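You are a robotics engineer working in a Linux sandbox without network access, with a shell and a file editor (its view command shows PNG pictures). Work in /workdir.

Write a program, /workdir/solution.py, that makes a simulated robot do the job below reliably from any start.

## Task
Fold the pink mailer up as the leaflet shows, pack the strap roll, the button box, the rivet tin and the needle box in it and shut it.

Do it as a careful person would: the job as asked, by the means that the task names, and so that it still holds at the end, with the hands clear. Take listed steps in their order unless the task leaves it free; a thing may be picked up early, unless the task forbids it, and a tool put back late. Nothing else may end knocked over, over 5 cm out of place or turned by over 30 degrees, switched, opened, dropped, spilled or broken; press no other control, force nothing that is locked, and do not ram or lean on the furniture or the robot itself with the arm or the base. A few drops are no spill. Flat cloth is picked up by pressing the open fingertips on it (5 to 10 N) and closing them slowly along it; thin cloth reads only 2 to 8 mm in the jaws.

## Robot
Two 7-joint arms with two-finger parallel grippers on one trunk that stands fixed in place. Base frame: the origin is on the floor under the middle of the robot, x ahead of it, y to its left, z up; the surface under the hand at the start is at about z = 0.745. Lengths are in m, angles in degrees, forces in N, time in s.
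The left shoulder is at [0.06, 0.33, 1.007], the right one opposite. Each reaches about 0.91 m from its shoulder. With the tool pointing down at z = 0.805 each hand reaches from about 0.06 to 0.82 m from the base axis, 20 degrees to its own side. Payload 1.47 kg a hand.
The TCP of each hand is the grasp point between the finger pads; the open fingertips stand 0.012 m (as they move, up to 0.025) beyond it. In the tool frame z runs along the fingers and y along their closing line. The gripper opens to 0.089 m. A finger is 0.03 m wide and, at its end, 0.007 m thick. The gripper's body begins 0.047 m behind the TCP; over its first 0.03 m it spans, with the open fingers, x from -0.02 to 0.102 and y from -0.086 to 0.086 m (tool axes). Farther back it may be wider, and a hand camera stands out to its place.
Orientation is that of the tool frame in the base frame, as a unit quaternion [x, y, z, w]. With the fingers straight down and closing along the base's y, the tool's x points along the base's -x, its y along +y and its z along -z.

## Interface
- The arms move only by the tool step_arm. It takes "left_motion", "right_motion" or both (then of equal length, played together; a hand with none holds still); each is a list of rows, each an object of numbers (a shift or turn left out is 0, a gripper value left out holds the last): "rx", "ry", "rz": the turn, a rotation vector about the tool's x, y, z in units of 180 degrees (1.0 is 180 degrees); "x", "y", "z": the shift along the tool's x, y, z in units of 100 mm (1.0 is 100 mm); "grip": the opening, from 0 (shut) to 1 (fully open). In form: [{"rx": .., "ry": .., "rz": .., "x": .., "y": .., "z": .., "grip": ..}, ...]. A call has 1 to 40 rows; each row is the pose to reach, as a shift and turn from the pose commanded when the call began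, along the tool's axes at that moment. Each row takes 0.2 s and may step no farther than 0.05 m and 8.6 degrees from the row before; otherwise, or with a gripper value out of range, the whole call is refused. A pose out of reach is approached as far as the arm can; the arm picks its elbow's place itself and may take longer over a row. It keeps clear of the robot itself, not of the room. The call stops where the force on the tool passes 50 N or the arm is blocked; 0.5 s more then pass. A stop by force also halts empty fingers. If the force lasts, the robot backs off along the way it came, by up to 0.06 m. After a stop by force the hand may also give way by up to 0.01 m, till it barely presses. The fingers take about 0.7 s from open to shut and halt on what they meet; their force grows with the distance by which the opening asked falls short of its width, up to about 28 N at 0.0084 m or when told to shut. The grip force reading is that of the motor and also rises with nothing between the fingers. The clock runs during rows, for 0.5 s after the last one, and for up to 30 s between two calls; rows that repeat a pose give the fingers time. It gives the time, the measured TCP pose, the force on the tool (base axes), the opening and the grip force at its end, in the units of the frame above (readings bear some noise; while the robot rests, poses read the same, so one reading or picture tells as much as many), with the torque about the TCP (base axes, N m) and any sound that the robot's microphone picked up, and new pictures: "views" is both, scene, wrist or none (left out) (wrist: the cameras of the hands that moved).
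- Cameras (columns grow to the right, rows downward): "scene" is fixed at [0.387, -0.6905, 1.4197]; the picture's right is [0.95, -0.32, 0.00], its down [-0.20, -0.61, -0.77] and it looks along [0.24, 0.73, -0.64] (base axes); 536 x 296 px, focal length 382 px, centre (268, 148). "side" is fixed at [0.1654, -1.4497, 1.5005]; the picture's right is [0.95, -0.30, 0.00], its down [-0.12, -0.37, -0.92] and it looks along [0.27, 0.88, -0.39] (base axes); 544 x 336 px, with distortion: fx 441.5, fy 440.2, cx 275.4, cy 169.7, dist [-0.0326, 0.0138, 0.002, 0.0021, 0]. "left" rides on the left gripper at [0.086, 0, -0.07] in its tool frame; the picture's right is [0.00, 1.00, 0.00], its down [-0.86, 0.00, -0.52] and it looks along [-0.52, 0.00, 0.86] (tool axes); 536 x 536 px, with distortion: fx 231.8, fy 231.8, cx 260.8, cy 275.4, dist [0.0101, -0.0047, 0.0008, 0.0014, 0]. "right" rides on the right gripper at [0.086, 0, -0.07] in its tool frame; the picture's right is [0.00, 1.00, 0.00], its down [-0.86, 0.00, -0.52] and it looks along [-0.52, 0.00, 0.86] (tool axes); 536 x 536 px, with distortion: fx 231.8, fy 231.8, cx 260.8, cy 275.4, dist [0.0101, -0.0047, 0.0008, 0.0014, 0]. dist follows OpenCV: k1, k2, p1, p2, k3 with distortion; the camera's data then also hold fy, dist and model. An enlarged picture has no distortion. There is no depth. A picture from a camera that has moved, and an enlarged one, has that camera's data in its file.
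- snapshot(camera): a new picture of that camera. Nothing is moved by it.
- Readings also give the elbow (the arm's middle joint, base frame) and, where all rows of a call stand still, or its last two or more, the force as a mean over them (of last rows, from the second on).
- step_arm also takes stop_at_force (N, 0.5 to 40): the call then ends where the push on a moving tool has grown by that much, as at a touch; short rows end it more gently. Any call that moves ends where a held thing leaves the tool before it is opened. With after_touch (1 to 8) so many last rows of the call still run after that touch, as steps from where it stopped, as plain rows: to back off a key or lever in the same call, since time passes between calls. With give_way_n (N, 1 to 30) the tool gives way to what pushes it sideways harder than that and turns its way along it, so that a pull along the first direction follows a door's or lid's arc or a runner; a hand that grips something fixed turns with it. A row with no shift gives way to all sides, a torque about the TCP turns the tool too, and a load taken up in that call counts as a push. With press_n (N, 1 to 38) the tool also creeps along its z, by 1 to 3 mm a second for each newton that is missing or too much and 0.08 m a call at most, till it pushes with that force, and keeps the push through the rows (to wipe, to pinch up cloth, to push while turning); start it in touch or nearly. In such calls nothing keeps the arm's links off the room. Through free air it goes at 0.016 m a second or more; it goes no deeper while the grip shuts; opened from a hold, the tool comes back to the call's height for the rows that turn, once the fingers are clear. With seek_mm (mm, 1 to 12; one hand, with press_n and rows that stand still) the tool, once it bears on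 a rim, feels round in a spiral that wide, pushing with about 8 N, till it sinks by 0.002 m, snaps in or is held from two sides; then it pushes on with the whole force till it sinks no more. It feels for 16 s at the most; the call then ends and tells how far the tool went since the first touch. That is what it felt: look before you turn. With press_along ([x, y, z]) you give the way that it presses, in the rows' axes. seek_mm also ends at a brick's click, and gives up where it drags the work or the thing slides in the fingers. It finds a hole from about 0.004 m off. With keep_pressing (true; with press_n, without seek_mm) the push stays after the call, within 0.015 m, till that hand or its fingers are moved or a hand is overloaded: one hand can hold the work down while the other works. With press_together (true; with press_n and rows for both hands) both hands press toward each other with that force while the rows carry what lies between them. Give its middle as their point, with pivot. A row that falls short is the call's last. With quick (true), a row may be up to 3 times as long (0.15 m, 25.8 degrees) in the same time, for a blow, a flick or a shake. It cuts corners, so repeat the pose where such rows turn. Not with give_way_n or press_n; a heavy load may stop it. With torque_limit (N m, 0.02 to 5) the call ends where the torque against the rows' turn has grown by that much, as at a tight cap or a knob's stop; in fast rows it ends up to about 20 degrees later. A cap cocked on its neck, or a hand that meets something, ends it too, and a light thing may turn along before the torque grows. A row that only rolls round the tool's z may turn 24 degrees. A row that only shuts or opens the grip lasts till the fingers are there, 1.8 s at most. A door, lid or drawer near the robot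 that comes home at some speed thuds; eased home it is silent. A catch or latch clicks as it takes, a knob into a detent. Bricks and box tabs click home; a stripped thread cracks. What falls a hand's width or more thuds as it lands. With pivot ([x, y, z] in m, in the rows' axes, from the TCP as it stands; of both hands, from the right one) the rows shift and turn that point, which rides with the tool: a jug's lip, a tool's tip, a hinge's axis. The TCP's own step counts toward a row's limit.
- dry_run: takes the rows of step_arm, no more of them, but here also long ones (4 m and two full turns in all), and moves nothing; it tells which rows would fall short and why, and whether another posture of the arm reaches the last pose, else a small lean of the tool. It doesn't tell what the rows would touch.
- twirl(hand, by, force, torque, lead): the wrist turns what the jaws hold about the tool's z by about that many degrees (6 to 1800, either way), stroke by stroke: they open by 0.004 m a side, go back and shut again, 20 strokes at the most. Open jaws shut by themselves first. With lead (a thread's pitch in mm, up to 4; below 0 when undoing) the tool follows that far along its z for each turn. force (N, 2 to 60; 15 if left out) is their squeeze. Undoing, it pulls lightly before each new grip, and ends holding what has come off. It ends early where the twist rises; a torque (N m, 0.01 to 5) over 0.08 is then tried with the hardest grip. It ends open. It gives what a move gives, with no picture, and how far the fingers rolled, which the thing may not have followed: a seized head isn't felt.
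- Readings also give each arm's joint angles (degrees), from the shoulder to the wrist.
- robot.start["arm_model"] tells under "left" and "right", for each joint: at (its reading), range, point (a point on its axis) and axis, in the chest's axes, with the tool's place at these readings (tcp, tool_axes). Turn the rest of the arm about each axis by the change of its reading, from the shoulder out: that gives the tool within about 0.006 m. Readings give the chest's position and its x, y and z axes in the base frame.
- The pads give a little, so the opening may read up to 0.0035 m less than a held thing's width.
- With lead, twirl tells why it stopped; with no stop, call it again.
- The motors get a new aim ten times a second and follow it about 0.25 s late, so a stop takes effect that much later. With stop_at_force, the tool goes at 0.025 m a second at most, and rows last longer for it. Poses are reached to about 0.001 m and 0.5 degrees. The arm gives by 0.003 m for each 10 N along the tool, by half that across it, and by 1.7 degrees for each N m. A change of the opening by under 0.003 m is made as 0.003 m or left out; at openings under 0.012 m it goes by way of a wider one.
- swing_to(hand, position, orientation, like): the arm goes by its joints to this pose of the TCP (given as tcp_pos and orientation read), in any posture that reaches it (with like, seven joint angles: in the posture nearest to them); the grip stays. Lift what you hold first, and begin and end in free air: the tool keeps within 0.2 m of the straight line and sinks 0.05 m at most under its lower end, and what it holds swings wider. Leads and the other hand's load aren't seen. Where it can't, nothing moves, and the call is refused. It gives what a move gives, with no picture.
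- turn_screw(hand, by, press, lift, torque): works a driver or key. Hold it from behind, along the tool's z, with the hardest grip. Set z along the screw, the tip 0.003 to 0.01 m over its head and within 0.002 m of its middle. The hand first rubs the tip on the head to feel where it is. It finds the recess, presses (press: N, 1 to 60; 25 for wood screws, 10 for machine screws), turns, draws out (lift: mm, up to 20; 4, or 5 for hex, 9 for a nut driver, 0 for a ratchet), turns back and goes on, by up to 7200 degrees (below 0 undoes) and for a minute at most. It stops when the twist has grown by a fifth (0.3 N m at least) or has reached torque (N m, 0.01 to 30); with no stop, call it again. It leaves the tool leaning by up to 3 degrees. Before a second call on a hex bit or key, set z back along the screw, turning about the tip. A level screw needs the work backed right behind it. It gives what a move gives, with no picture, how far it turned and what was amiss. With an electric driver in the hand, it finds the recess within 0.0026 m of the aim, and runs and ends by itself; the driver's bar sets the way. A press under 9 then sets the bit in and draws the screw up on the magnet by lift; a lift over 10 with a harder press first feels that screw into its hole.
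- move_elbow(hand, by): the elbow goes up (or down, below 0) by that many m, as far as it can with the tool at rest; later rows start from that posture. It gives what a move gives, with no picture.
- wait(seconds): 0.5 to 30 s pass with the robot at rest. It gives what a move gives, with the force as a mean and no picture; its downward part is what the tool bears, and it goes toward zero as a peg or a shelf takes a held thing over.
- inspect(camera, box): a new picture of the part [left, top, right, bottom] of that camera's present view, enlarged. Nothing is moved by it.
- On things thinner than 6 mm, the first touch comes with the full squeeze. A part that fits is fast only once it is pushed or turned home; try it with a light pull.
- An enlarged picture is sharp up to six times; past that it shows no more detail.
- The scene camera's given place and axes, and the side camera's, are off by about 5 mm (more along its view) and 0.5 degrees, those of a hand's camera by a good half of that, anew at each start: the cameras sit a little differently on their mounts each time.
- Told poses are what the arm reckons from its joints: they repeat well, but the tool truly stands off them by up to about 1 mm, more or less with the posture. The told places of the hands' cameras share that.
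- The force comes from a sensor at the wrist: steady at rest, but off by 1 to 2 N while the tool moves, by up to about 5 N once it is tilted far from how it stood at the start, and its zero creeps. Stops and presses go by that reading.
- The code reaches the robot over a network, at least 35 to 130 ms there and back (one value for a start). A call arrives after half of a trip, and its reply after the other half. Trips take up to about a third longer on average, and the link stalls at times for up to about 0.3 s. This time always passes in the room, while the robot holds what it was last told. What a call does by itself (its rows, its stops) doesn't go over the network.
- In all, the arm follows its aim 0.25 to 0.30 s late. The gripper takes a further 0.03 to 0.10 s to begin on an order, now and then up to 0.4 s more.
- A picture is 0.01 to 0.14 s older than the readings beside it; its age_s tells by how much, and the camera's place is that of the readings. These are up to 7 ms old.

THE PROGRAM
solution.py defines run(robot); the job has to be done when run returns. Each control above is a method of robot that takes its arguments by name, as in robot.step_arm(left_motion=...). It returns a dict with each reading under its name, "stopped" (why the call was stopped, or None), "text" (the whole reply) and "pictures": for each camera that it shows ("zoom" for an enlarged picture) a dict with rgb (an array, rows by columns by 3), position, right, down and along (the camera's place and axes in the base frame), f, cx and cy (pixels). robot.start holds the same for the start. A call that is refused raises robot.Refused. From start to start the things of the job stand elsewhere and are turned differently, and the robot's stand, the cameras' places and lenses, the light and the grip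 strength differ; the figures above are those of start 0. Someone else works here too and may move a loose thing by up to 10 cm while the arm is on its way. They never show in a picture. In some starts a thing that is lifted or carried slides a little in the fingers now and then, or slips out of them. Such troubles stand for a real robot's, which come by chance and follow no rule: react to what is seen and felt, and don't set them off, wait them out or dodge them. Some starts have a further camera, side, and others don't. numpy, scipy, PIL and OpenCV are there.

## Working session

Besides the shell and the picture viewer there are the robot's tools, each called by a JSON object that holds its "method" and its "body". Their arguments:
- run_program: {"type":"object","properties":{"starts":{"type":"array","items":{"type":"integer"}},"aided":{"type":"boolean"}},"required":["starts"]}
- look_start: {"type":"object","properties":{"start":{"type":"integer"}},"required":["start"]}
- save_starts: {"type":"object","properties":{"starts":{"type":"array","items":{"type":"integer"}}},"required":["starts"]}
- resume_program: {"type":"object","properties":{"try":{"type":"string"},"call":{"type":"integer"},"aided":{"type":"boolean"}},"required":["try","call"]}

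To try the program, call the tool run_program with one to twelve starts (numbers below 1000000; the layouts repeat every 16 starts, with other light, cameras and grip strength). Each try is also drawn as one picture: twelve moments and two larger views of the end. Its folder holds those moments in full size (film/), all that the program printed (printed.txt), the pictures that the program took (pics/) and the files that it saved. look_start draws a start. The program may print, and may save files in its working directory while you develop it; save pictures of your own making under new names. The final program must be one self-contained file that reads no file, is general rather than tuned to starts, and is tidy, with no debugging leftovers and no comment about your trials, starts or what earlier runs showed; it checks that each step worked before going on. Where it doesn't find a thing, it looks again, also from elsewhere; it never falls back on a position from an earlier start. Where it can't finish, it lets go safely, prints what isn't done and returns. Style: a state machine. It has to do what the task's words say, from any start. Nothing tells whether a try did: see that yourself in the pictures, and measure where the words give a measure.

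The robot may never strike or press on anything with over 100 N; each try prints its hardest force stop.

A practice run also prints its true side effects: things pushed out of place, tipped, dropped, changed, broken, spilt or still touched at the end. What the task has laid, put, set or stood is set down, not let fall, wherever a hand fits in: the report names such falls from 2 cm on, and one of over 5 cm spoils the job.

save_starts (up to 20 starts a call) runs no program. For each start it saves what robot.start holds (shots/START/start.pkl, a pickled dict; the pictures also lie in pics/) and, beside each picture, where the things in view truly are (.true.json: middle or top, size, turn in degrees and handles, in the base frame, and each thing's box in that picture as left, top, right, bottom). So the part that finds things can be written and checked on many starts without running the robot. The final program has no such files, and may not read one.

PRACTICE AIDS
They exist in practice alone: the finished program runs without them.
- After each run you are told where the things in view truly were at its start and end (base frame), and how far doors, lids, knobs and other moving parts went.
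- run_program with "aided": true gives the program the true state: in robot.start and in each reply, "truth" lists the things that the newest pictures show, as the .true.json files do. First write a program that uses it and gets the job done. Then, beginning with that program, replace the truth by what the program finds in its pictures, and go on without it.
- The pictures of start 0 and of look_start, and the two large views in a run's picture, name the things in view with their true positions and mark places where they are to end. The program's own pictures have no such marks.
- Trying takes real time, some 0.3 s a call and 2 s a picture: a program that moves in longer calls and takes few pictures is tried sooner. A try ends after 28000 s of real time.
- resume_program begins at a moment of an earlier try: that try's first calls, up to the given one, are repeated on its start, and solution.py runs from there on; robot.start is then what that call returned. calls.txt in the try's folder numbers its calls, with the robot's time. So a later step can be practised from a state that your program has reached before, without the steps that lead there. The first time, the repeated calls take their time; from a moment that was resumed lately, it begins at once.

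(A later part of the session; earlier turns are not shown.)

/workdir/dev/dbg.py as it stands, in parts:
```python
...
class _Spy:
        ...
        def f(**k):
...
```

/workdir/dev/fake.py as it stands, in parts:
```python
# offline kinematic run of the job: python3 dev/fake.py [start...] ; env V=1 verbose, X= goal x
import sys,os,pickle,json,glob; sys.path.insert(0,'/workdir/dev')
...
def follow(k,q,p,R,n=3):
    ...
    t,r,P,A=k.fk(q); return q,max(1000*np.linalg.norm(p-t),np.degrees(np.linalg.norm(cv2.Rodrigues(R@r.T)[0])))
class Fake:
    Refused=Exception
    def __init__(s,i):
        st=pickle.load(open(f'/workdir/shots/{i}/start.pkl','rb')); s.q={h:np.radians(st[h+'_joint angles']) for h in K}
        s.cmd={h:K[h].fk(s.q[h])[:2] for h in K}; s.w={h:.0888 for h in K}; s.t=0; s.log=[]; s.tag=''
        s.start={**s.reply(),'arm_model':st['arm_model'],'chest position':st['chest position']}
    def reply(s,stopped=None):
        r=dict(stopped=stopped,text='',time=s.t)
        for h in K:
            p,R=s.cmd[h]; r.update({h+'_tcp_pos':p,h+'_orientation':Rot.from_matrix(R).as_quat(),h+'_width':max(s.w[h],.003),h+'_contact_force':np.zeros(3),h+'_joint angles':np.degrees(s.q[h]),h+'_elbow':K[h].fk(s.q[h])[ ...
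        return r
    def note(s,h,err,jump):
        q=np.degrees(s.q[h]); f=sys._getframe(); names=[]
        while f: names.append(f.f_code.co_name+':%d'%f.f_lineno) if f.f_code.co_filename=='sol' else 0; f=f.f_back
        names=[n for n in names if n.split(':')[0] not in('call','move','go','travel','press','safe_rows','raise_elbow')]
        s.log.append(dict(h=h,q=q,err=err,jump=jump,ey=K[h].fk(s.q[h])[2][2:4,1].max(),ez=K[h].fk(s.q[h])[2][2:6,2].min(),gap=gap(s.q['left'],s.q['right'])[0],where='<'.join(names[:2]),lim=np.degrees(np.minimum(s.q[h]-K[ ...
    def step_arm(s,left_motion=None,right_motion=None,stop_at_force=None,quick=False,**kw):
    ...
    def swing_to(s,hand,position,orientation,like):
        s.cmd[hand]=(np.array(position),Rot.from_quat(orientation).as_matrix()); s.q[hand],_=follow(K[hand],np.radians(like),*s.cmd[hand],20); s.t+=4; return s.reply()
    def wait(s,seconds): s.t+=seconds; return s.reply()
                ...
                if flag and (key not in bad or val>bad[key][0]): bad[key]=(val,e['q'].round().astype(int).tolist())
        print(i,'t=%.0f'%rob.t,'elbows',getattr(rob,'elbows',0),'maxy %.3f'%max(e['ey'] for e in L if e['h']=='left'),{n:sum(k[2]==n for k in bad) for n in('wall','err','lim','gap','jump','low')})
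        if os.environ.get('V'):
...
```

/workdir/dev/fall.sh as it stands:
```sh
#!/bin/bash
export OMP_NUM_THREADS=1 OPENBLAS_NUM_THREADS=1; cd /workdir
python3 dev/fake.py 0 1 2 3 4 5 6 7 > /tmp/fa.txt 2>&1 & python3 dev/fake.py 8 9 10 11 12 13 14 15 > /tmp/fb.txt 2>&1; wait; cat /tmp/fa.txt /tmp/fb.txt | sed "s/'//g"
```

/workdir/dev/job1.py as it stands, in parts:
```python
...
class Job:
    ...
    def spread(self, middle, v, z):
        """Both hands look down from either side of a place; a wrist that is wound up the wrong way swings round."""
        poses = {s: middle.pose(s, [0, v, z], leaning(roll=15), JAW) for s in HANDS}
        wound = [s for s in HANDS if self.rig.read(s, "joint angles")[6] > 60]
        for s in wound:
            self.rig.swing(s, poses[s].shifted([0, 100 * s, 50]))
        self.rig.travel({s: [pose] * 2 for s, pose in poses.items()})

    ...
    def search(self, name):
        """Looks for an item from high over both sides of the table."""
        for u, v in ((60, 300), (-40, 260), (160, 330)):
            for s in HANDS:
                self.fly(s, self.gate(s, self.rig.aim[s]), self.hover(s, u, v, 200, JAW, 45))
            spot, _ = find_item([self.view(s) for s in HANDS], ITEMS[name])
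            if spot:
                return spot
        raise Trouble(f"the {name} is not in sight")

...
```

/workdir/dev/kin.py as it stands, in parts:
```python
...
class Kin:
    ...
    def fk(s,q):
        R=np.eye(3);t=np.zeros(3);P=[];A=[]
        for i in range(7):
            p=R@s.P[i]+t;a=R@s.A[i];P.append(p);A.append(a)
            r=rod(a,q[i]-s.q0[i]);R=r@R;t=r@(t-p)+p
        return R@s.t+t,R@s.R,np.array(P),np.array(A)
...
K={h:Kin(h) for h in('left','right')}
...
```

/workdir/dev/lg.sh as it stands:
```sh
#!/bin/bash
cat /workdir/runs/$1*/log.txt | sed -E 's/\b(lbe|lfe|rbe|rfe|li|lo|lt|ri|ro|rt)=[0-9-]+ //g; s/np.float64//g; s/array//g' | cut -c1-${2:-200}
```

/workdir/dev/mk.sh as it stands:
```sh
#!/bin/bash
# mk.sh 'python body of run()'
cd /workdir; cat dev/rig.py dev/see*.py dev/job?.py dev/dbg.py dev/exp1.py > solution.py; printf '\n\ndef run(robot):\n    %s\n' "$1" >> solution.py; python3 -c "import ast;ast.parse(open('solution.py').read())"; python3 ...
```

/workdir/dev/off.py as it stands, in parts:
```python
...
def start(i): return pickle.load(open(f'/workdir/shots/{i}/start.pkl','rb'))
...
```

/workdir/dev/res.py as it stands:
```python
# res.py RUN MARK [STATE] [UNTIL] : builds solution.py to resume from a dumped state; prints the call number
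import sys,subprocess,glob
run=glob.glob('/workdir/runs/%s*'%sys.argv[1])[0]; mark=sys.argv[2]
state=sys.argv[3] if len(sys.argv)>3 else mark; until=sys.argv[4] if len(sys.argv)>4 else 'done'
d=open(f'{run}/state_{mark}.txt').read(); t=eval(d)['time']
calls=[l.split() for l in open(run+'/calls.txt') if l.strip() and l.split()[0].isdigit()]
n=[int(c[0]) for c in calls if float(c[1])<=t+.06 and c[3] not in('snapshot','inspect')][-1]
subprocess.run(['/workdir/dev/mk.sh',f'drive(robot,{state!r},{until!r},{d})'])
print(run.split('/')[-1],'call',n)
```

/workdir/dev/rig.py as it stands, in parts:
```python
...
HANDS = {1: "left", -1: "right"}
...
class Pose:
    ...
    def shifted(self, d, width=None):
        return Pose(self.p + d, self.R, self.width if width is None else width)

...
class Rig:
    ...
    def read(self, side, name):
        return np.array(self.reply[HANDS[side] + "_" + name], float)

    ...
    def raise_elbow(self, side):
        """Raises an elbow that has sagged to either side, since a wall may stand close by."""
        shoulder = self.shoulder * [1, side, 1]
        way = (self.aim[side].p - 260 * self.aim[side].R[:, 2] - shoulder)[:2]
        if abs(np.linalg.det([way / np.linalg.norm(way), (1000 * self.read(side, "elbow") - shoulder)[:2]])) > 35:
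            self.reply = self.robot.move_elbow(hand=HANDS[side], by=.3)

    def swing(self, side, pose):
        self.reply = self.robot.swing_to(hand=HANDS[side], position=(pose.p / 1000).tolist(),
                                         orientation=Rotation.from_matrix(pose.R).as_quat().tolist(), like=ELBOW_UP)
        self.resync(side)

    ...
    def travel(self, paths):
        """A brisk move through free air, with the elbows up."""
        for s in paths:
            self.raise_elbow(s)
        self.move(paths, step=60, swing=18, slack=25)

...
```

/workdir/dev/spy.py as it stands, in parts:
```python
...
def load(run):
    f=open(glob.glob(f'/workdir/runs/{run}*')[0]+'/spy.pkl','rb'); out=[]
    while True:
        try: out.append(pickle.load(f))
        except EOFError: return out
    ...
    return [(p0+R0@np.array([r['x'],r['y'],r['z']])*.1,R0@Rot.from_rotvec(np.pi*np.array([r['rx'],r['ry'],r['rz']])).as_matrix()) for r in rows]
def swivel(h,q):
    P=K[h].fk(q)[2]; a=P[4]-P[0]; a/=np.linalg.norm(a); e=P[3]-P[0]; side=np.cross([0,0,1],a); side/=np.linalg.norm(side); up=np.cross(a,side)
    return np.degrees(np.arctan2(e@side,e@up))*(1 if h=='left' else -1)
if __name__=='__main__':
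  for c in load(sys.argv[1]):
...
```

View /workdir/start0/pics/000_scene.png

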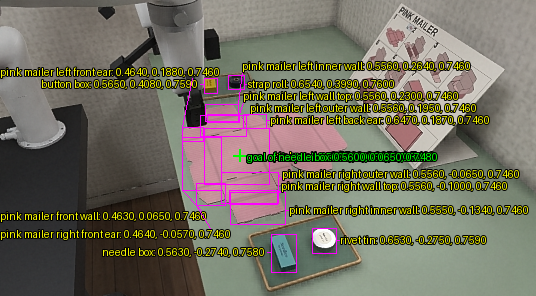

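View /workdir/runs/056_start0/film.png

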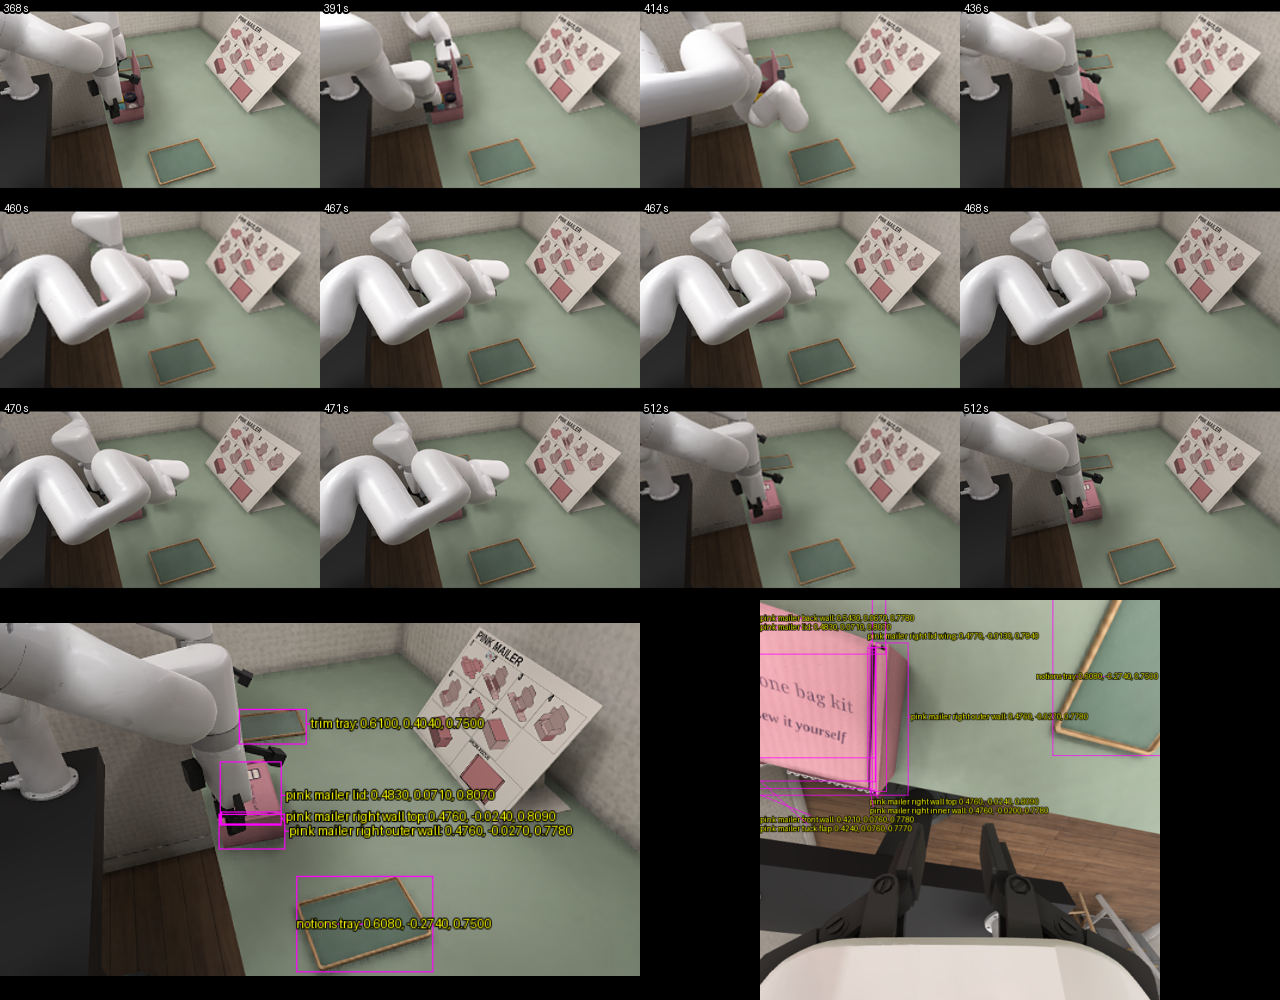

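```bash
cd /workdir; dev/lg.sh 056 | cut -c1-170; dev/lg.sh 053_start3 | tail -12; python3 dev/spy.py 056 | tail -20
```

```text
== wings 370.4
373 SEEN 486.4 67.4 y-3.4 b=89 f=89 mis 0.01 | f=89 | 488 68 746 y-4 t0 | L -0.5 -0.1 0.6 R -0.4 0.1 -0.3 
378 SEEN 483.5 68.5 y-3.0 b=89 f=89 mis 0.01 | b=89 f=89 | 487 69 747 y-3 t1 | L -0.5 0.3 0.3 R -0.3 0.4 3.3 
383 wing 40 | f=91 lw=33 | 486 69 749 y-3 t3 | L 1.2 2.4 -0.3 R -2.9 -0.5 7.2 
384 wing 90 | f=91 lw=98 | 487 68 750 y-4 t3 | L 0.8 3.1 0.0 R -2.4 -0.4 7.6 
391 wing over w 11.5 | f=89 lw=168 | 487 67 747 y-4 t1 | L 0.3 3.1 -0.3 R -1.7 -1.5 7.3 
395 SEEN 484.0 68.5 y-4.5 b=91 f=90 mis 0.02 | b=90 f=88 lw=96 | 487 69 747 y-3 t0 | L -1.0 0.0 1.1 R -1.1 -1.2 7.9 
400 SEEN 488.4 70.2 y-3.6 b=91 f=90 mis 0.01 | f=89 lw=96 | 487 69 746 y-3 t0 | L -0.6 0.0 0.4 R -0.5 -0.2 -0.2 
405 SEEN 489.5 70.2 y-4.5 b=91 f=90 mis 0.02 | b=90 f=89 lw=93 | 489 69 747 y-4 t1 | L 0.0 -0.1 2.5 R -0.5 0.0 -0.4 
409 wing 40 | f=90 lw=93 rw=30 | 488 69 749 y-4 t2 | L -2.6 2.5 8.3 R 0.7 -1.8 -0.8 
411 wing 90 | f=91 l=4 rw=98 | 489 70 749 y-4 t3 | L -2.5 2.1 8.8 R 0.0 -2.5 -0.9 
417 wing over w 10.4 | f=88 rw=169 | 490 70 747 y-3 t0 | L -0.8 1.6 8.3 R -0.9 -0.9 -0.5 
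422 SEEN 493.1 70.0 y-4.5 b=90 f=88 mis 0.05 | b=90 f=88 lw=93 rw=97 | 490 69 747 y-4 t0 | L -0.7 1.3 8.5 R -0.6 -0.2 -0.2 
== tuck 421.9
425 SEEN 491.1 70.2 y-3.6 b=90 f=89 mis 0.02 | f=89 lw=93 rw=97 | 490 69 746 y-4 t0 | L -0.6 0.3 0.3 R -0.6 -0.1 -0.3 
432 pinched w 3.3 | lw=93 l=-2 rw=97 | 490 70 746 y-4 t0 | L -0.3 0.4 0.2 R -0.5 0.2 -0.1 
434 rolled 0.33 | lw=93 l=16 rw=97 t=28 | 492 69 746 y-4 t0 | L -1.2 0.2 2.8 R -0.4 -0.1 -0.2 
436 rolled 0.66 | lw=93 l=35 rw=97 t=56 | 494 69 747 y-4 t0 | L -0.4 0.5 0.1 R -0.4 0.1 -0.4 
438 rolled 1.00 | f=89 lw=93 l=53 rw=97 t=85 | 495 69 748 y-5 t1 | L -0.5 0.7 -0.2 R -0.4 -0.2 -0.2 
448 SEEN 493.1 68.6 y-2.8 b=93 f=92 l=29 t=45 mis 0.08 | lw=93 l=29 rw=97 t=47 | 493 69 746 y-4 t0 | L -0.8 0.5 0.4 R -0.1 -0.2 -0.5 
== shut 448.3
456 drive (40, 52, 31) | b=91 lw=92 l=40 rw=97 t=47 | 487 69 746 y-4 t0 | L -1.0 0.2 0.9 R -0.5 0.4 -0.4 
458 drive (48, 56, 31) | b=91 f=89 lw=92 l=50 rw=97 t=49 | 488 69 746 y-4 t0 | L -0.9 -0.1 1.3 R -0.5 0.5 -0.5 
460 drive (53, 70, 31) | b=91 f=89 lw=92 l=55 rw=97 t=62 | 489 70 746 y-4 t0 | L -3.7 -0.6 3.2 R 0.4 0.4 -0.2 
461 drive (55, 88, 31) | b=91 f=89 lw=92 l=58 rw=97 t=80 | 490 69 746 y-4 t0 | L -6.1 -0.1 4.0 R 2.2 0.5 -0.1 
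462 drive (57, 109, 31, 3, 74) | b=91 f=89 lw=92 l=60 rw=97 t=105 | 492 69 746 y-4 t0 | L -7.3 -0.3 4.2 R 3.7 -0.4 1.1 
464 drive (63, 111, 31, 10, 62) | b=91 f=89 lw=92 l=66 rw=97 t=109 | 493 69 746 y-4 t0 | L -6.7 0.6 3.1 R 5.6 1.0 0.0 
465 drive (70, 107, 31, 20, 50) | b=91 f=89 lw=92 l=74 rw=97 t=106 | 492 69 746 y-4 t0 | L -5.7 0.4 2.3 R 4.7 0.6 0.1 
467 press (75, 80, 20, 54) | b=91 f=89 lw=92 l=74 rw=97 t=101 | 488 70 746 y-4 t0 | L -1.3 0.3 0.2 R -0.5 0.4 -0.4 
468 press (80, 85, 16, 58) | b=91 f=89 lw=92 l=76 rw=97 t=100 | 485 71 746 y-4 t0 | L -0.7 0.9 2.7 R -0.8 0.5 -0.4 
470 press (86, 88, 13, 58) | b=91 f=89 lw=92 l=83 rw=97 t=96 | 483 71 746 y-4 t0 | L -1.0 1.2 2.7 R -0.6 0.4 -0.4 
471 press (95, 90, 13, 58) | b=91 f=89 lw=92 l=91 rw=97 t=88 | 483 71 746 y-4 t0 | L -0.8 0.9 6.0 R -0.6 0.6 -0.5 
487 held | b=91 f=89 lw=92 l=91 rw=97 t=88 | 483 71 746 y-4 t0 | L -0.8 0.6 5.6 R -0.6 0.6 -0.3 
491 free | b=91 f=89 lw=92 l=91 rw=97 t=88 | 483 71 746 y-4 t0 | L -1.0 0.2 0.8 R -0.2 0.3 -0.3 
512 later | b=91 f=89 lw=92 l=91 rw=97 t=88 | 483 71 746 y-4 t0 | L -1.0 0.2 0.6 R 0.0 0.3 -0.1 
512 SEEN 481.9 71.3 y-2.8 b=89 f=92 l=91 t=91 mis 0.03 | b=91 f=89 lw=92 l=91 rw=97 t=88 |  | L -1.0 0.2 0.6 R 0.0 0.3 -0.1 
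45 over [-11.6  60.7  49.4  87.2   1.1  71.6 -51.3] | f=134 | 493 -70 746 y0 t0 | L -0.6 1.7 7.1 R 0.0 -0.2 -0.2 
== back_wall 51.3
53 SEEN 498.8 -72.2 y-0.2 f=88 mis 0.00 | f=88 | 495 -70 746 y0 t0 | L -0.5 1.1 8.3 R 0.6 -0.6 0.0 
74 over [ -81.    74.2   65.5  139.2  -42.3    9.8 -132.5] | b=143 f=76 | 500 -71 747 y0 t1 | L -0.1 0.1 0.1 R 1.6 0.2 10.4 
110 SEEN 493.5 -74.2 y4.5 b=87 f=76 mis 0.00 |  | 492 -75 747 y4 t0 | L -0.2 -0.2 0.0 R 0.6 -0.1 0.1 
== ears 109.8
113 SEEN 494.7 -77.1 y4.1 b=87 f=76 mis 0.00 | f=76 | 492 -75 747 y4 t0 | L 0.1 0.5 0.3 R 0.3 0.1 -0.3 
118 SEEN 497.6 -76.8 y4.1 b=83 f=88 mis 0.00 | b=83 f=88 | 494 -74 747 y4 t0 | L 0.2 -0.4 1.4 R 0.7 -0.4 0.0 
140 SEEN 496.5 -76.6 y4.1 b=78 f=88 mis 0.00 | b=70 f=88 | 494 -75 747 y4 t0 | L 0.3 0.2 0.6 R 0.3 -0.5 -0.4 
146 SEEN 494.7 -75.1 y3.8 b=71 f=77 mis 0.00 | f=77 | 494 -76 746 y4 t0 | L 0.0 -0.3 0.0 R -0.2 0.2 0.6 
151 SEEN 495.5 -73.9 y3.9 b=71 f=88 mis 0.00 | b=71 f=88 | 494 -75 746 y4 t0 | L 0.1 -0.3 0.2 R -0.4 1.0 4.3 
162  | f=88 | 493 -75 747 y4 t0 | L 0.8 0.7 0.8 R 0.2 0.3 1.3 
373 r hold         n= 9 sw   -3 ->    2 (minnorm    2) ey 326 [11, 4, 30, 135, 34, 26, -75]
375 r hold         n= 3 sw    2 ->    9 (minnorm    8) ey 317 [8, 17, 33, 136, 34, 15, -79]
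381 l wings        n= 8 sw   -4 ->    7 (minnorm    6) ey 423 [-28, 38, 12, 98, 56, 85, -137]
395 l wings        n= 8 sw    7 ->   -5 (minnorm   -6) ey 318 [-12, -12, 24, 139, 6, 52, -10]
398 r release      n= 5 sw    9 ->    2 (minnorm    2) ey 328 [7, 4, 34, 135, 34, 26, -75]
400 r hold         n= 9 sw    2 ->   -3 (minnorm   -3) ey 330 [1, -5, 31, 133, 3, 52, 20]
408 r wings        n= 8 sw   -3 ->    7 (minnorm    7) ey 371 [-18, 27, 16, 118, 74, 68, -141]
420 r wings        n= 8 sw   11 ->    7 (minnorm    7) ey 361 [-16, 23, 19, 127, 80, 64, -145]
422 r wings        n= 8 sw    7 ->   -2 (minnorm   -2) ey 330 [1, -4, 32, 132, 2, 52, 20]
429 l tuck         n=14 sw   -1 ->   15 (minnorm   12) ey 447 [-38, 37, 25, 104, 64, 94, 44]
438 l tuck         n= 7 sw   16 ->   20 (minnorm   20) ey 455 [-44, 37, 34, 131, 65, 78, -116]
445 l tuck         n=13 sw   20 ->   13 (minnorm   14) ey 451 [-46, 31, 26, 122, 60, 93, -48]
446 l tuck         ELBOW sw   13 ->    6
448 l tuck         n= 8 sw    6 ->   -4 (minnorm   -5) ey 319 [-12, -10, 24, 137, 5, 52, -10]
452 l shut         n= 7 sw   -4 ->    7 (minnorm    8) ey 325 [4, 14, 29, 101, -7, 68, -58]
452 r shut         n= 7 sw   -2 ->   26 (minnorm   25) ey 354 [-6, 49, 36, 81, 17, 64, 22]
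488 l shut         n= 4 sw    3 ->   -3 (minnorm   -3) ey 335 [10, -6, 28, 137, -8, 38, -50]
489 r shut         ELBOW sw   26 ->   10
491 r shut         n= 5 sw   10 ->   -0 (minnorm   -1) ey 334 [20, -2, 12, 130, 0, 52, 19]
```

```bash
cd /workdir; time V=wall dev/fall.sh | cut -c1-170; cat runs/053_start3/printed.txt; tail -22 runs/053_start3/calls.txt | cut -c1-200
```

```text
0 t=438 elbows 6 maxy 0.578 {wall: 0, err: 0, lim: 2, gap: 0, jump: 1, low: 0}
1 t=441 elbows 10 maxy 0.397 {wall: 0, err: 0, lim: 3, gap: 0, jump: 1, low: 0}
2 t=444 elbows 11 maxy 0.581 {wall: 0, err: 0, lim: 21, gap: 0, jump: 1, low: 0}
3 t=439 elbows 8 maxy 0.422 {wall: 0, err: 0, lim: 19, gap: 0, jump: 2, low: 0}
4 t=442 elbows 7 maxy 0.399 {wall: 0, err: 0, lim: 1, gap: 0, jump: 1, low: 0}
5 t=450 elbows 14 maxy 0.402 {wall: 0, err: 1, lim: 44, gap: 0, jump: 2, low: 0}
6 t=432 elbows 3 maxy 0.340 {wall: 0, err: 0, lim: 4, gap: 0, jump: 1, low: 0}
7 t=432 elbows 3 maxy 0.409 {wall: 0, err: 0, lim: 2, gap: 0, jump: 3, low: 0}
8 t=435 elbows 5 maxy 0.419 {wall: 0, err: 0, lim: 2, gap: 0, jump: 2, low: 0}
9 t=436 elbows 5 maxy 0.394 {wall: 0, err: 1, lim: 3, gap: 0, jump: 1, low: 0}
10 t=443 elbows 12 maxy 0.411 {wall: 0, err: 1, lim: 27, gap: 0, jump: 2, low: 0}
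11 t=433 elbows 3 maxy 0.362 {wall: 0, err: 0, lim: 1, gap: 0, jump: 0, low: 0}
12 t=433 elbows 4 maxy 0.395 {wall: 0, err: 1, lim: 3, gap: 0, jump: 1, low: 0}
13 t=432 elbows 3 maxy 0.384 {wall: 0, err: 0, lim: 1, gap: 0, jump: 1, low: 0}
14 t=439 elbows 6 maxy 0.580 {wall: 0, err: 0, lim: 3, gap: 0, jump: 1, low: 0}
15 t=437 elbows 7 maxy 0.403 {wall: 0, err: 1, lim: 3, gap: 0, jump: 2, low: 0}
   goal [495.         -70.63118096 745.        ] 300.0
   SHORT stopped in row 6 (left hand): the arm was blocked; the commanded pose is now the measured one [array([-53.,  61.,  75., 134.,  65.,  -2., -52.]), array([   4.,    6.,   17.,  144.,   48.,   30., -115.])] [array([0.8, 0.7, 0.8]), array([0.2, 0.3, 1.3])]
TROUBLE a hand ran into something
64 134.8 s step_arm
65 136.3 s wait
66 138.1 s step_arm
67 140.4 s step_arm
68 140.4 s snapshot
69 140.5 s snapshot
70 143.3 s step_arm
71 145.8 s step_arm
72 145.8 s snapshot
73 147.5 s step_arm
74 149.6 s step_arm
75 150.6 s step_arm
76 150.7 s snapshot
77 152.2 s step_arm
78 153.2 s move_elbow
79 154.5 s step_arm
80 158.1 s step_arm
81 159.6 s wait
82 161.5 s step_arm
83 161.5 s snapshot
84 161.6 s snapshot
85 161.6 s snapshot
real	0m41.114s
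user	1m21.197s
sys	0m0.143s
```

```bash
cd /workdir; ls runs/053_start3 | grep state; python3 dev/res.py 053_start3 ears ears sides
```

```text
state_back_wall.txt
state_ears.txt
state_front_wall.txt
state_place.txt
state_survey.txt
053_start3 call 49
```

{"method": "resume_program", "body": {"try": "053_start3", "call": 49, "aided": true}}

```text
start 3: the program ran to its end; ended at 172 s after 40 calls; force stops 0; side effects: order box front is still touched; picture: runs/057_start3/film.png
truly, at the start (base frame, m): pink mailer middle [0.449, -0.065, 0.746], turned -57.0 degrees; strap roll middle [0.55, 0.288, 0.76], turned -72.0 degrees; pink mailer inside top [0.453, -0.063, 0.748], turned -57.0 degrees; button box middle [0.463, 0.264, 0.759], turned -77.0 degrees; rivet tin middle [0.552, -0.401, 0.759], turned -74.0 degrees; needle box middle [0.464, -0.421, 0.758], turned -80.0 degrees; pink mailer left back ear middle [0.461, 0.088, 0.746], turned to 0.0 degrees (shut 90.0, open 0.0); pink mailer left inner wall middle [0.342, 0.103, 0.746], turned to 0.0 degrees (shut 90.0, open 0.0); pink mailer left wall top middle [0.361, 0.074, 0.746], turned to 0.0 degrees (shut 90.0, open 0.0); pink mailer left lid wing middle [0.546, 0.128, 0.746], turned to 0.0 degrees (shut 90.0, open 0.0); pink mailer left outer wall middle [0.38, 0.045, 0.746], turned to 0.0 degrees (shut 90.0, open 0.0); trim tray middle [0.507, 0.276, 0.75], turned -74.0 degrees; pink mailer back wall middle [0.528, -0.015, 0.746], turned to -0.0 degrees (shut 90.0, open 0.0); pink mailer lid middle [0.605, 0.034, 0.746], turned to -0.0 degrees (shut 90.0, open 0.0); pink mailer left front ear middle [0.306, -0.011, 0.746], turned to -0.0 degrees (shut 90.0, open 0.0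); pink mailer right front ear middle [0.438, -0.217, 0.746], turned to -0.0 degrees (shut 90.0, open 0.0)
truly, at the end (base frame, m): pink mailer middle [0.496, -0.076, 0.747], turned -86.0 degrees; strap roll middle [0.55, 0.288, 0.76], turned -72.0 degrees; pink mailer inside top [0.5, -0.075, 0.748], turned -86.0 degrees; button box middle [0.463, 0.264, 0.759], turned -77.0 degrees; rivet tin middle [0.552, -0.401, 0.759], turned -74.0 degrees; needle box middle [0.464, -0.421, 0.758], turned -80.0 degrees; pink mailer right front ear middle [0.467, -0.174, 0.778], turned to 86.8 degrees (shut 90.0, open 0.0); pink mailer front wall middle [0.433, -0.08, 0.778], turned to 87.8 degrees (shut 90.0, open 0.0); pink mailer right outer wall middle [0.504, -0.205, 0.747], turned to 0.2 degrees (shut 90.0, open 0.0); pink mailer right back ear middle [0.549, -0.17, 0.785], turned to 84.9 degrees (shut 90.0, open 0.0); pink mailer right wall top middle [0.506, -0.24, 0.747], turned to 0.2 degrees (shut 90.0, open 0.0); pink mailer left front ear middle [0.454, 0.017, 0.778], turned to 89.4 degrees (shut 90.0, open 0.0); pink mailer back wall middle [0.569, -0.071, 0.776], turned to 68.1 degrees (shut 90.0, open 0.0); pink mailer left wall top middle [0.485, 0.089, 0.747], turned to 0.1 degrees (shut 90.0, open 0.0); pink mailer left inner wall middle [0.483, 0.123, 0.748], turned to 0.0 degrees (shut 90.0, open 0.0); pink mailer right inner wall middle [0.509, -0.274, 0.747], turned to -0.0 degrees (shut 90.0, open 0.0)
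truly, parts that move: pink mailer left back ear turns from 90 (shut) to 0 (open) degrees: 0 at the start, -11.2 to 158.4 on the way, 85.5 at the end; pink mailer left inner wall turns from 90 (shut) to 0 (open) degrees: 0 at the start, 0 to 0 on the way, 0 at the end; pink mailer left wall top turns from 90 (shut) to 0 (open) degrees: 0 at the start, 0 to 0.1 on the way, 0.1 at the end; pink mailer left lid wing turns from 90 (shut) to 0 (open) degrees: 0 at the start, 0 to 0.1 on the way, 0.1 at the end; pink mailer left outer wall turns from 90 (shut) to 0 (open) degrees: 0 at the start, 0 to 0.4 on the way, 0.3 at the end; pink mailer back wall turns from 90 (shut) to 0 (open) degrees: -0 at the start, -0.1 to 146.4 on the way, 68.1 at the end; pink mailer lid turns from 90 (shut) to 0 (open) degrees: -0 at the start, -0 to 0.1 on the way, 0.1 at the end; pink mailer left front ear turns from 90 (shut) to 0 (open) degrees: -0 at the start, -0.2 to 164.8 on the way, 89.4 at the end
```

```bash
cd /workdir; cat > dev/spy2.py <<'E'
import sys; sys.path.insert(0,'/workdir/dev')
from spy import *
t0,t1=(float(x) for x in sys.argv[2:4]) if len(sys.argv)>3 else (0,1e9); hs=sys.argv[4] if len(sys.argv)>4 else 'lr'
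for c in load(sys.argv[1]):
    for i,h in enumerate(K):
        if h[0] in hs and t0<=c['t']<=t1 and (c['k'].get(h+'_motion') or c['k'].get('hand')==h):
            q1=np.radians(c['q'][i]); P=K[h].fk(q1)[2]
            print('%.1f %s %-11s %-10s n=%2d sw %4.0f ey %.0f'%(c['t'],h[0],c['where'][0],c['name'],len(c['k'].get(h+'_motion',[])),swivel(h,q1),1000*abs(P[2:4,1]).max()),np.degrees(q1).round().astype(int).tolist(),np.round(c['f'][i]).astype(int).tolist(),(c['stopped'] or '')[:40])
E
python3 dev/spy2.py 057 0 1000
```

```text
112.0 l hold        step_arm   n= 8 sw   -3 ey 303 [-112, -6, 153, 133, 41, 29, -79] [0, 0, 0] 
112.0 r hold        step_arm   n= 8 sw   -6 ey 312 [-21, -10, 31, 137, 7, 52, -14] [0, 0, 0] 
113.7 l hold        step_arm   n= 4 sw  -10 ey 236 [-98, -19, 148, 134, 84, 12, -115] [0, 0, 0] 
115.9 l pinch_front step_arm   n= 4 sw  -10 ey 237 [-98, -19, 148, 134, 85, 12, -116] [0, 0, 1] 
116.9 l pinch_front step_arm   n= 2 sw  -12 ey 229 [-101, -21, 143, 130, 68, 29, -100] [0, 0, 2] 
119.2 r ears        step_arm   n= 3 sw    3 ey 378 [-31, 13, 15, 124, 42, 68, -45] [0, 0, 1] 
121.1 r turn_ear    step_arm   n= 3 sw   12 ey 424 [-27, 43, 18, 98, 46, 70, -44] [0, 1, 1] 
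125.2 r turn_ear    step_arm   n=14 sw   15 ey 390 [-26, 27, 33, 133, 101, 36, -67] [-2, 0, 2] 
128.6 r turn_ear    step_arm   n= 6 sw   10 ey 415 [-35, 27, 22, 124, 62, 58, -53] [0, 1, 1] 
129.5 r turn_ear    step_arm   n= 2 sw    6 ey 403 [-39, 18, 19, 137, 51, 67, -62] [0, 1, 1] 
132.9 r turn_ear    step_arm   n=14 sw   13 ey 396 [-30, 27, 29, 132, 62, 53, -58] [1, 0, 1] 
136.2 r turn_ear    step_arm   n= 6 sw    9 ey 417 [-36, 26, 21, 125, 50, 66, -55] [0, 1, 1] 
137.9 r ears        step_arm   n= 5 sw   -5 ey 312 [-21, -10, 31, 137, 6, 51, -14] [0, 0, 0] 
140.6 l release     step_arm   n= 5 sw   -2 ey 314 [-83, -3, 130, 140, 40, 16, -77] [0, 0, 0] 
143.0 l hold        step_arm   n= 9 sw    2 ey 343 [-96, 2, 129, 130, -2, 52, 24] [0, 0, 0] 
143.0 r hold        step_arm   n= 9 sw   -2 ey 329 [-1, -6, 20, 142, 40, 42, -106] [0, 0, 0] 
144.8 r hold        step_arm   n= 4 sw    1 ey 329 [6, 3, 21, 150, 72, 18, -138] [-1, 0, 1] 
147.0 r pinch_front step_arm   n= 4 sw    1 ey 329 [6, 2, 21, 150, 72, 18, -138] [-2, -1, 5] 
147.9 r pinch_front step_arm   n= 2 sw    2 ey 328 [4, 6, 17, 143, 48, 30, -115] [-1, 1, 5] 
149.5 l ears        step_arm   n= 3 sw   -9 ey 283 [-96, -9, 101, 139, 70, 59, -41] [0, 0, 1] 
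150.4 l turn_ear    move_elbow n= 0 sw   -9 ey 284 [-96, -9, 101, 139, 70, 58, -41] [0, 0, 1] 
151.7 l turn_ear    step_arm   n= 3 sw  -35 ey 189 [-135, -47, 129, 110, 98, 87, -50] [1, 0, 1] 
155.3 l turn_ear    step_arm   n=15 sw  -23 ey 171 [-108, -35, 137, 130, 139, 50, -51] [0, 1, 0] 
158.7 l turn_ear    step_arm   n= 6 sw  -24 ey 203 [-121, -30, 126, 135, 106, 71, -54] [1, 0, 1] 
159.9 l turn_ear    move_elbow n= 0 sw  -13 ey 254 [-138, -23, 145, 135, 102, 61, -56] [1, 1, 0] 
161.0 l turn_ear    step_arm   n= 3 sw   -6 ey 296 [-137, -10, 146, 151, 91, 61, -65] [1, 0, 1] 
164.6 l turn_ear    step_arm   n=15 sw  -13 ey 225 [-127, -27, 149, 133, 105, 61, -59] [2, 2, 1] 
168.7 l turn_ear    step_arm   n= 6 sw  -13 ey 256 [-135, -21, 141, 138, 90, 68, -60] [0, 1, 1] 
169.8 l ears        move_elbow n= 0 sw   -6 ey 288 [-152, -18, 159, 138, 88, 62, -60] [1, 1, 1] 
171.4 l ears        step_arm   n= 5 sw    1 ey 336 [-123, 2, 155, 130, -1, 52, 21] [0, 0, 0] 
```

```bash
cd /workdir; cp dev/rig.py dev/old/rig_057.py; for i in $(seq 0 15); do python3 - $i <<'E'
import pickle,sys
st=pickle.load(open(f'/workdir/shots/{sys.argv[1]}/start.pkl','rb')); print(sys.argv[1],[round(x) for x in st['left_joint angles']],[round(x) for x in st['right_joint angles']],[round(1000*x) for x in st['left_tcp_pos']],[round(1000*x) for x in st['right_tcp_pos']])
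E
done; cat dev/kin.py | head -45; grep -l swing_to runs/*/calls.txt | tail -5
```

```text
0 [72, -26, -42, 124, -17, 76, -143] [83, -17, -50, 113, -13, 79, -142] [420, 193, 1031] [442, -138, 1058]
1 [38, -21, -15, 120, -5, 80, -156] [94, -28, -63, 123, -26, 72, -138] [414, 206, 1072] [452, -188, 992]
2 [82, -34, -59, 121, -29, 80, -146] [83, -23, -52, 125, -19, 71, -140] [460, 272, 1024] [431, -168, 999]
3 [40, -14, -14, 122, -3, 72, -153] [74, -45, -40, 123, -27, 94, -139] [435, 161, 1022] [379, -266, 1088]
4 [-42, -37, 2, 142, 1, 75, 139] [80, -32, -46, 119, -22, 85, -139] [287, 516, 1013] [416, -203, 1070]
5 [-54, -15, 8, 122, 2, 74, 134] [83, -19, -52, 123, -16, 70, -141] [345, 612, 1034] [437, -152, 998]
6 [28, -4, 3, 114, 0, 70, -149] [86, -49, -55, 125, -38, 88, -136] [453, 98, 1010] [424, -274, 1027]
7 [39, -15, -14, 126, -4, 68, -154] [81, -30, -47, 118, -22, 84, -139] [429, 173, 1002] [420, -195, 1071]
8 [61, -24, -23, 120, -9, 84, -138] [93, -44, -55, 114, -35, 94, -136] [367, 136, 1084] [440, -253, 1077]
9 [71, -20, -46, 118, -14, 76, -149] [82, -30, -48, 120, -22, 81, -139] [452, 204, 1041] [422, -192, 1051]
10 [61, -23, -22, 120, -9, 82, -138] [81, -28, -50, 125, -22, 75, -139] [370, 127, 1076] [424, -185, 1016]
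11 [42, -14, -4, 114, -1, 80, -142] [74, -44, -41, 125, -27, 91, -139] [383, 83, 1073] [384, -258, 1074]
12 [67, -26, -50, 123, -21, 75, -154] [26, -4, 4, 120, 0, 64, -150] [454, 280, 1020] [450, -105, 978]
13 [40, -10, -13, 124, -2, 66, -152] [93, -44, -65, 123, -39, 82, -137] [441, 142, 988] [461, -258, 998]
14 [29, -22, -19, 131, -7, 70, -167] [83, -17, -50, 117, -14, 74, -142] [429, 287, 1005] [441, -141, 1031]
15 [37, -23, -16, 124, -6, 79, -156] [49, -18, -11, 116, -4, 81, -141] [409, 217, 1057] [377, -106, 1078]
import numpy as np,pickle
from scipy.spatial.transform import Rotation as Rot
M=pickle.load(open('/workdir/shots/0/start.pkl','rb'))['arm_model']
CH=np.array([0,0,1.007])
def rod(a,t):
    K=np.array([[0,-a[2],a[1]],[a[2],0,-a[0]],[-a[1],a[0],0]]); return np.eye(3)+np.sin(t)*K+(1-np.cos(t))*K@K
class Kin:
    def __init__(s,h):
        m=M[h]; s.q0=np.radians(m['at']); s.P=np.array(m['point'])+CH; s.A=np.array(m['axis']); s.A/=np.linalg.norm(s.A,axis=1)[:,None]
        s.t=np.array(m['tcp'])+CH; s.R=Rot.from_matrix(np.array(m['tool_axes']).T).as_matrix(); s.lim=np.radians(m['range'])
    def fk(s,q):
        R=np.eye(3);t=np.zeros(3);P=[];A=[]
        for i in range(7):
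            p=R@s.P[i]+t;a=R@s.A[i];P.append(p);A.append(a)
            r=rod(a,q[i]-s.q0[i]);R=r@R;t=r@(t-p)+p
        return R@s.t+t,R@s.R,np.array(P),np.array(A)
    def ik(s,p,R,q,n=60,up=.02):
        q=q.copy()
        for k in range(n):
            t,r,P,A=s.fk(q)
            e=np.r_[p-t,.25*Rot.from_matrix(R@r.T).as_rotvec()]
            J=np.vstack([np.cross(A,t-P).T,.25*A.T])
            if np.linalg.norm(e)<2e-4 and k>2:break
            Ji=J.T@np.linalg.inv(J@J.T+1e-4*np.eye(6))
            g=np.zeros(7);g[:3]=np.cross(A[:3],P[3]-P[:3])[:,2]*up*10
            g+=np.clip(s.lim[:,0]+.25-q,0,1)*.3-np.clip(q-s.lim[:,1]+.25,0,1)*.3
            dq=Ji@e+(np.eye(7)-Ji@J)@g*(k<n-10)
            q=np.clip(q+dq*min(1,.2/max(1e-9,abs(dq).max())),s.lim[:,0]+.03,s.lim[:,1]-.03)
        return q,np.linalg.norm(e)
    def caps(s,q):
        t,R,P,A=s.fk(q)
        return [(P[1],P[2],.06),(P[2],P[3],.06),(P[3],P[4]-A[4]*np.sign(A[4]@(P[4]-P[3]))*.25,.055),(P[4]-A[4]*np.sign(A[4]@(P[4]-P[3]))*.25,P[4],.048),(P[4],t-R[:,2]*.24,.05),(t-R[:,2]*.24,t-R[:,2]*.13,.045),
          (t+R@[0,.022,-.08],t+R@[0,.022,-.13],.037),(t+R@[0,-.022,-.08],t+R@[0,-.022,-.13],.037),(t+R@[0,0,-.04],t+R@[0,0,.01],.018),(t+R@[.09,0,-.079],t+R@[.04,0,-.115],.018)]
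def segd(a,b,c,d):
    t=np.linspace(0,1,9)[:,None]
    return np.linalg.norm((a+(b-a)*t)[:,None]-(c+(d-c)*t)[None],axis=2).min()
K={h:Kin(h) for h in('left','right')}
def gap(ql,qr):
    return min((segd(a,b,c,d)-r-s,i,j) for i,(a,b,r) in enumerate(K['left'].caps(ql)) for j,(c,d,s) in enumerate(K['right'].caps(qr)))
def orient(z,x):
    z=np.array(z,float);z/=np.linalg.norm(z);x=np.array(x,float);x-=z*(x@z);x/=np.linalg.norm(x);return np.column_stack([x,np.cross(z,x),z])
runs/049_start4/calls.txt
runs/050_start4/calls.txt
runs/051_start4/calls.txt
runs/052_start5/calls.txt
runs/053_start5/calls.txt
```

```bash
cd /workdir; python3 - <<'E'
import re
s=open('dev/fake.py').read()
s=s.replace("""        s.cmd[hand]=(np.array(position),Rot.from_quat(orientation).as_matrix()); s.q[hand],_=follow(K[hand],np.radians(like),*s.cmd[hand],20); s.t+=4; return s.reply()""",
"""        q0=s.q[hand]; p0=s.cmd[hand][0]; s.cmd[hand]=(np.array(position),Rot.from_quat(orientation).as_matrix()); s.q[hand],_=follow(K[hand],np.radians(like),*s.cmd[hand],20); s.t+=4
        dev=max(np.linalg.norm(K[hand].fk(q0+t*(s.q[hand]-q0))[0]-p0-t*(position-p0)) for t in np.linspace(0,1,9)); s.swings=getattr(s,'swings',[])+[round(1000*dev)]; return s.reply()""")
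s=s.replace("s.log.append(dict(h=h,","s.log.append(dict(sw=swivel(h,s.q[h]),h=h,")
s=s.replace("class Fake:","""def swivel(h,q):
    P=K[h].fk(q)[2]; a=P[4]-P[0]; a/=np.linalg.norm(a); e=P[3]-P[0]; side=np.cross([0,0,1],a); side/=np.linalg.norm(side); up=np.cross(a,side)
    return np.degrees(np.arctan2(e@side,e@up))*(1 if h=='left' else -1)
class Fake:""")
s=s.replace("""'elbows',getattr(rob,'elbows',0),""","""'el',getattr(rob,'elbows',0),getattr(rob,'swings',''),*['%s J3 %d..%d sw %d..%d'%(h[0],*[f(e[k] if k=='sw' else e['q'][2] for e in L if e['h']==h) for k in('q','sw') for f in(min,max)]) for h in K],""")
s=s.replace("{n:sum(k[2]==n for k in bad) for n in('wall','err','lim','gap','jump','low')}","{n:c for n in('wall','err','lim','gap','jump','low') if (c:=sum(k[2]==n for k in bad))}")
open('dev/fake.py','w').write(s)
s=open('dev/rig.py').read()
s=s.replace("""        for s in paths:
            self.raise_elbow(s)
""","")
open('dev/rig.py','w').write(s)
s=open('dev/job1.py').read()
s=s.replace("""        wound = [s for s in HANDS if self.rig.read(s, "joint angles")[6] > 60]
        for s in wound:
            self.rig.swing(s, poses[s].shifted([0, 100 * s, 50]))
""","""        for s in HANDS:
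            self.rig.swing(s, poses[s].shifted([0, 60 * s, 50]))
""")
open('dev/job1.py','w').write(s)
E
dev/fall.sh | cut -c1-170
```

```text
0 t=438 el 0 [34, 37] l J3 -25..165 sw -45..57 r J3 -12..65 sw -4..28 maxy 0.578 {lim: 4, jump: 2}
1 t=436 el 0 [3, 40] l J3 -1..150 sw -51..87 r J3 -1..134 sw -60..62 maxy 0.594 {wall: 2, lim: 3, gap: 1, jump: 5}
2 t=438 el 0 [41, 26] l J3 -11..146 sw -62..58 r J3 3..156 sw -31..62 maxy 0.581 {lim: 4, jump: 2}
3 t=437 el 0 [2, 40] l J3 -5..153 sw -40..89 r J3 -22..142 sw -45..87 maxy 0.547 {wall: 4, lim: 4, gap: 1, jump: 3}
4 t=437 el 0 [79, 53] l J3 -5..79 sw -8..37 r J3 -26..160 sw -45..58 maxy 0.435 {lim: 1, jump: 5}
5 t=435 el 0 [70, 46] l J3 -143..34 sw -47..29 r J3 -27..165 sw -43..60 maxy 0.456 {err: 1, lim: 3, jump: 4}
6 t=436 el 0 [12, 99] l J3 -19..28 sw -6..13 r J3 -29..156 sw -74..56 maxy 0.339 {lim: 1, jump: 2}
7 t=436 el 0 [7, 43] l J3 -1..79 sw -11..36 r J3 -23..160 sw -45..58 maxy 0.450 {lim: 1, jump: 5}
8 t=436 el 0 [12, 62] l J3 -11..75 sw -5..34 r J3 -3..155 sw -46..64 maxy 0.395 {lim: 1, jump: 2}
9 t=437 el 0 [24, 47] l J3 -3..155 sw -49..86 r J3 -5..158 sw -42..60 maxy 0.619 {wall: 7, err: 1, lim: 3, gap: 1, jump: 5}
10 t=436 el 0 [7, 23] l J3 0..174 sw -27..33 r J3 2..136 sw -61..61 maxy 0.488 {err: 1, lim: 6, jump: 5}
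11 t=436 el 0 [6, 40] l J3 -7..35 sw -2..15 r J3 -9..141 sw -41..56 maxy 0.356 {lim: 4, jump: 2}
12 t=436 el 0 [29, 3] l J3 -3..142 sw -50..36 r J3 -19..148 sw -41..63 maxy 0.506 {err: 1, lim: 6, gap: 1, jump: 4}
13 t=436 el 0 [3, 75] l J3 3..166 sw -30..31 r J3 -22..142 sw -45..60 maxy 0.426 {lim: 3, jump: 5}
14 t=439 el 0 [14, 41] l J3 -16..141 sw -45..57 r J3 -23..62 sw -4..25 maxy 0.580 {lim: 4, jump: 4}
15 t=436 el 0 [16, 20] l J3 -3..154 sw -49..83 r J3 -26..167 sw -42..60 maxy 0.618 {wall: 10, err: 1, lim: 3, gap: 1, jump: 6}
```

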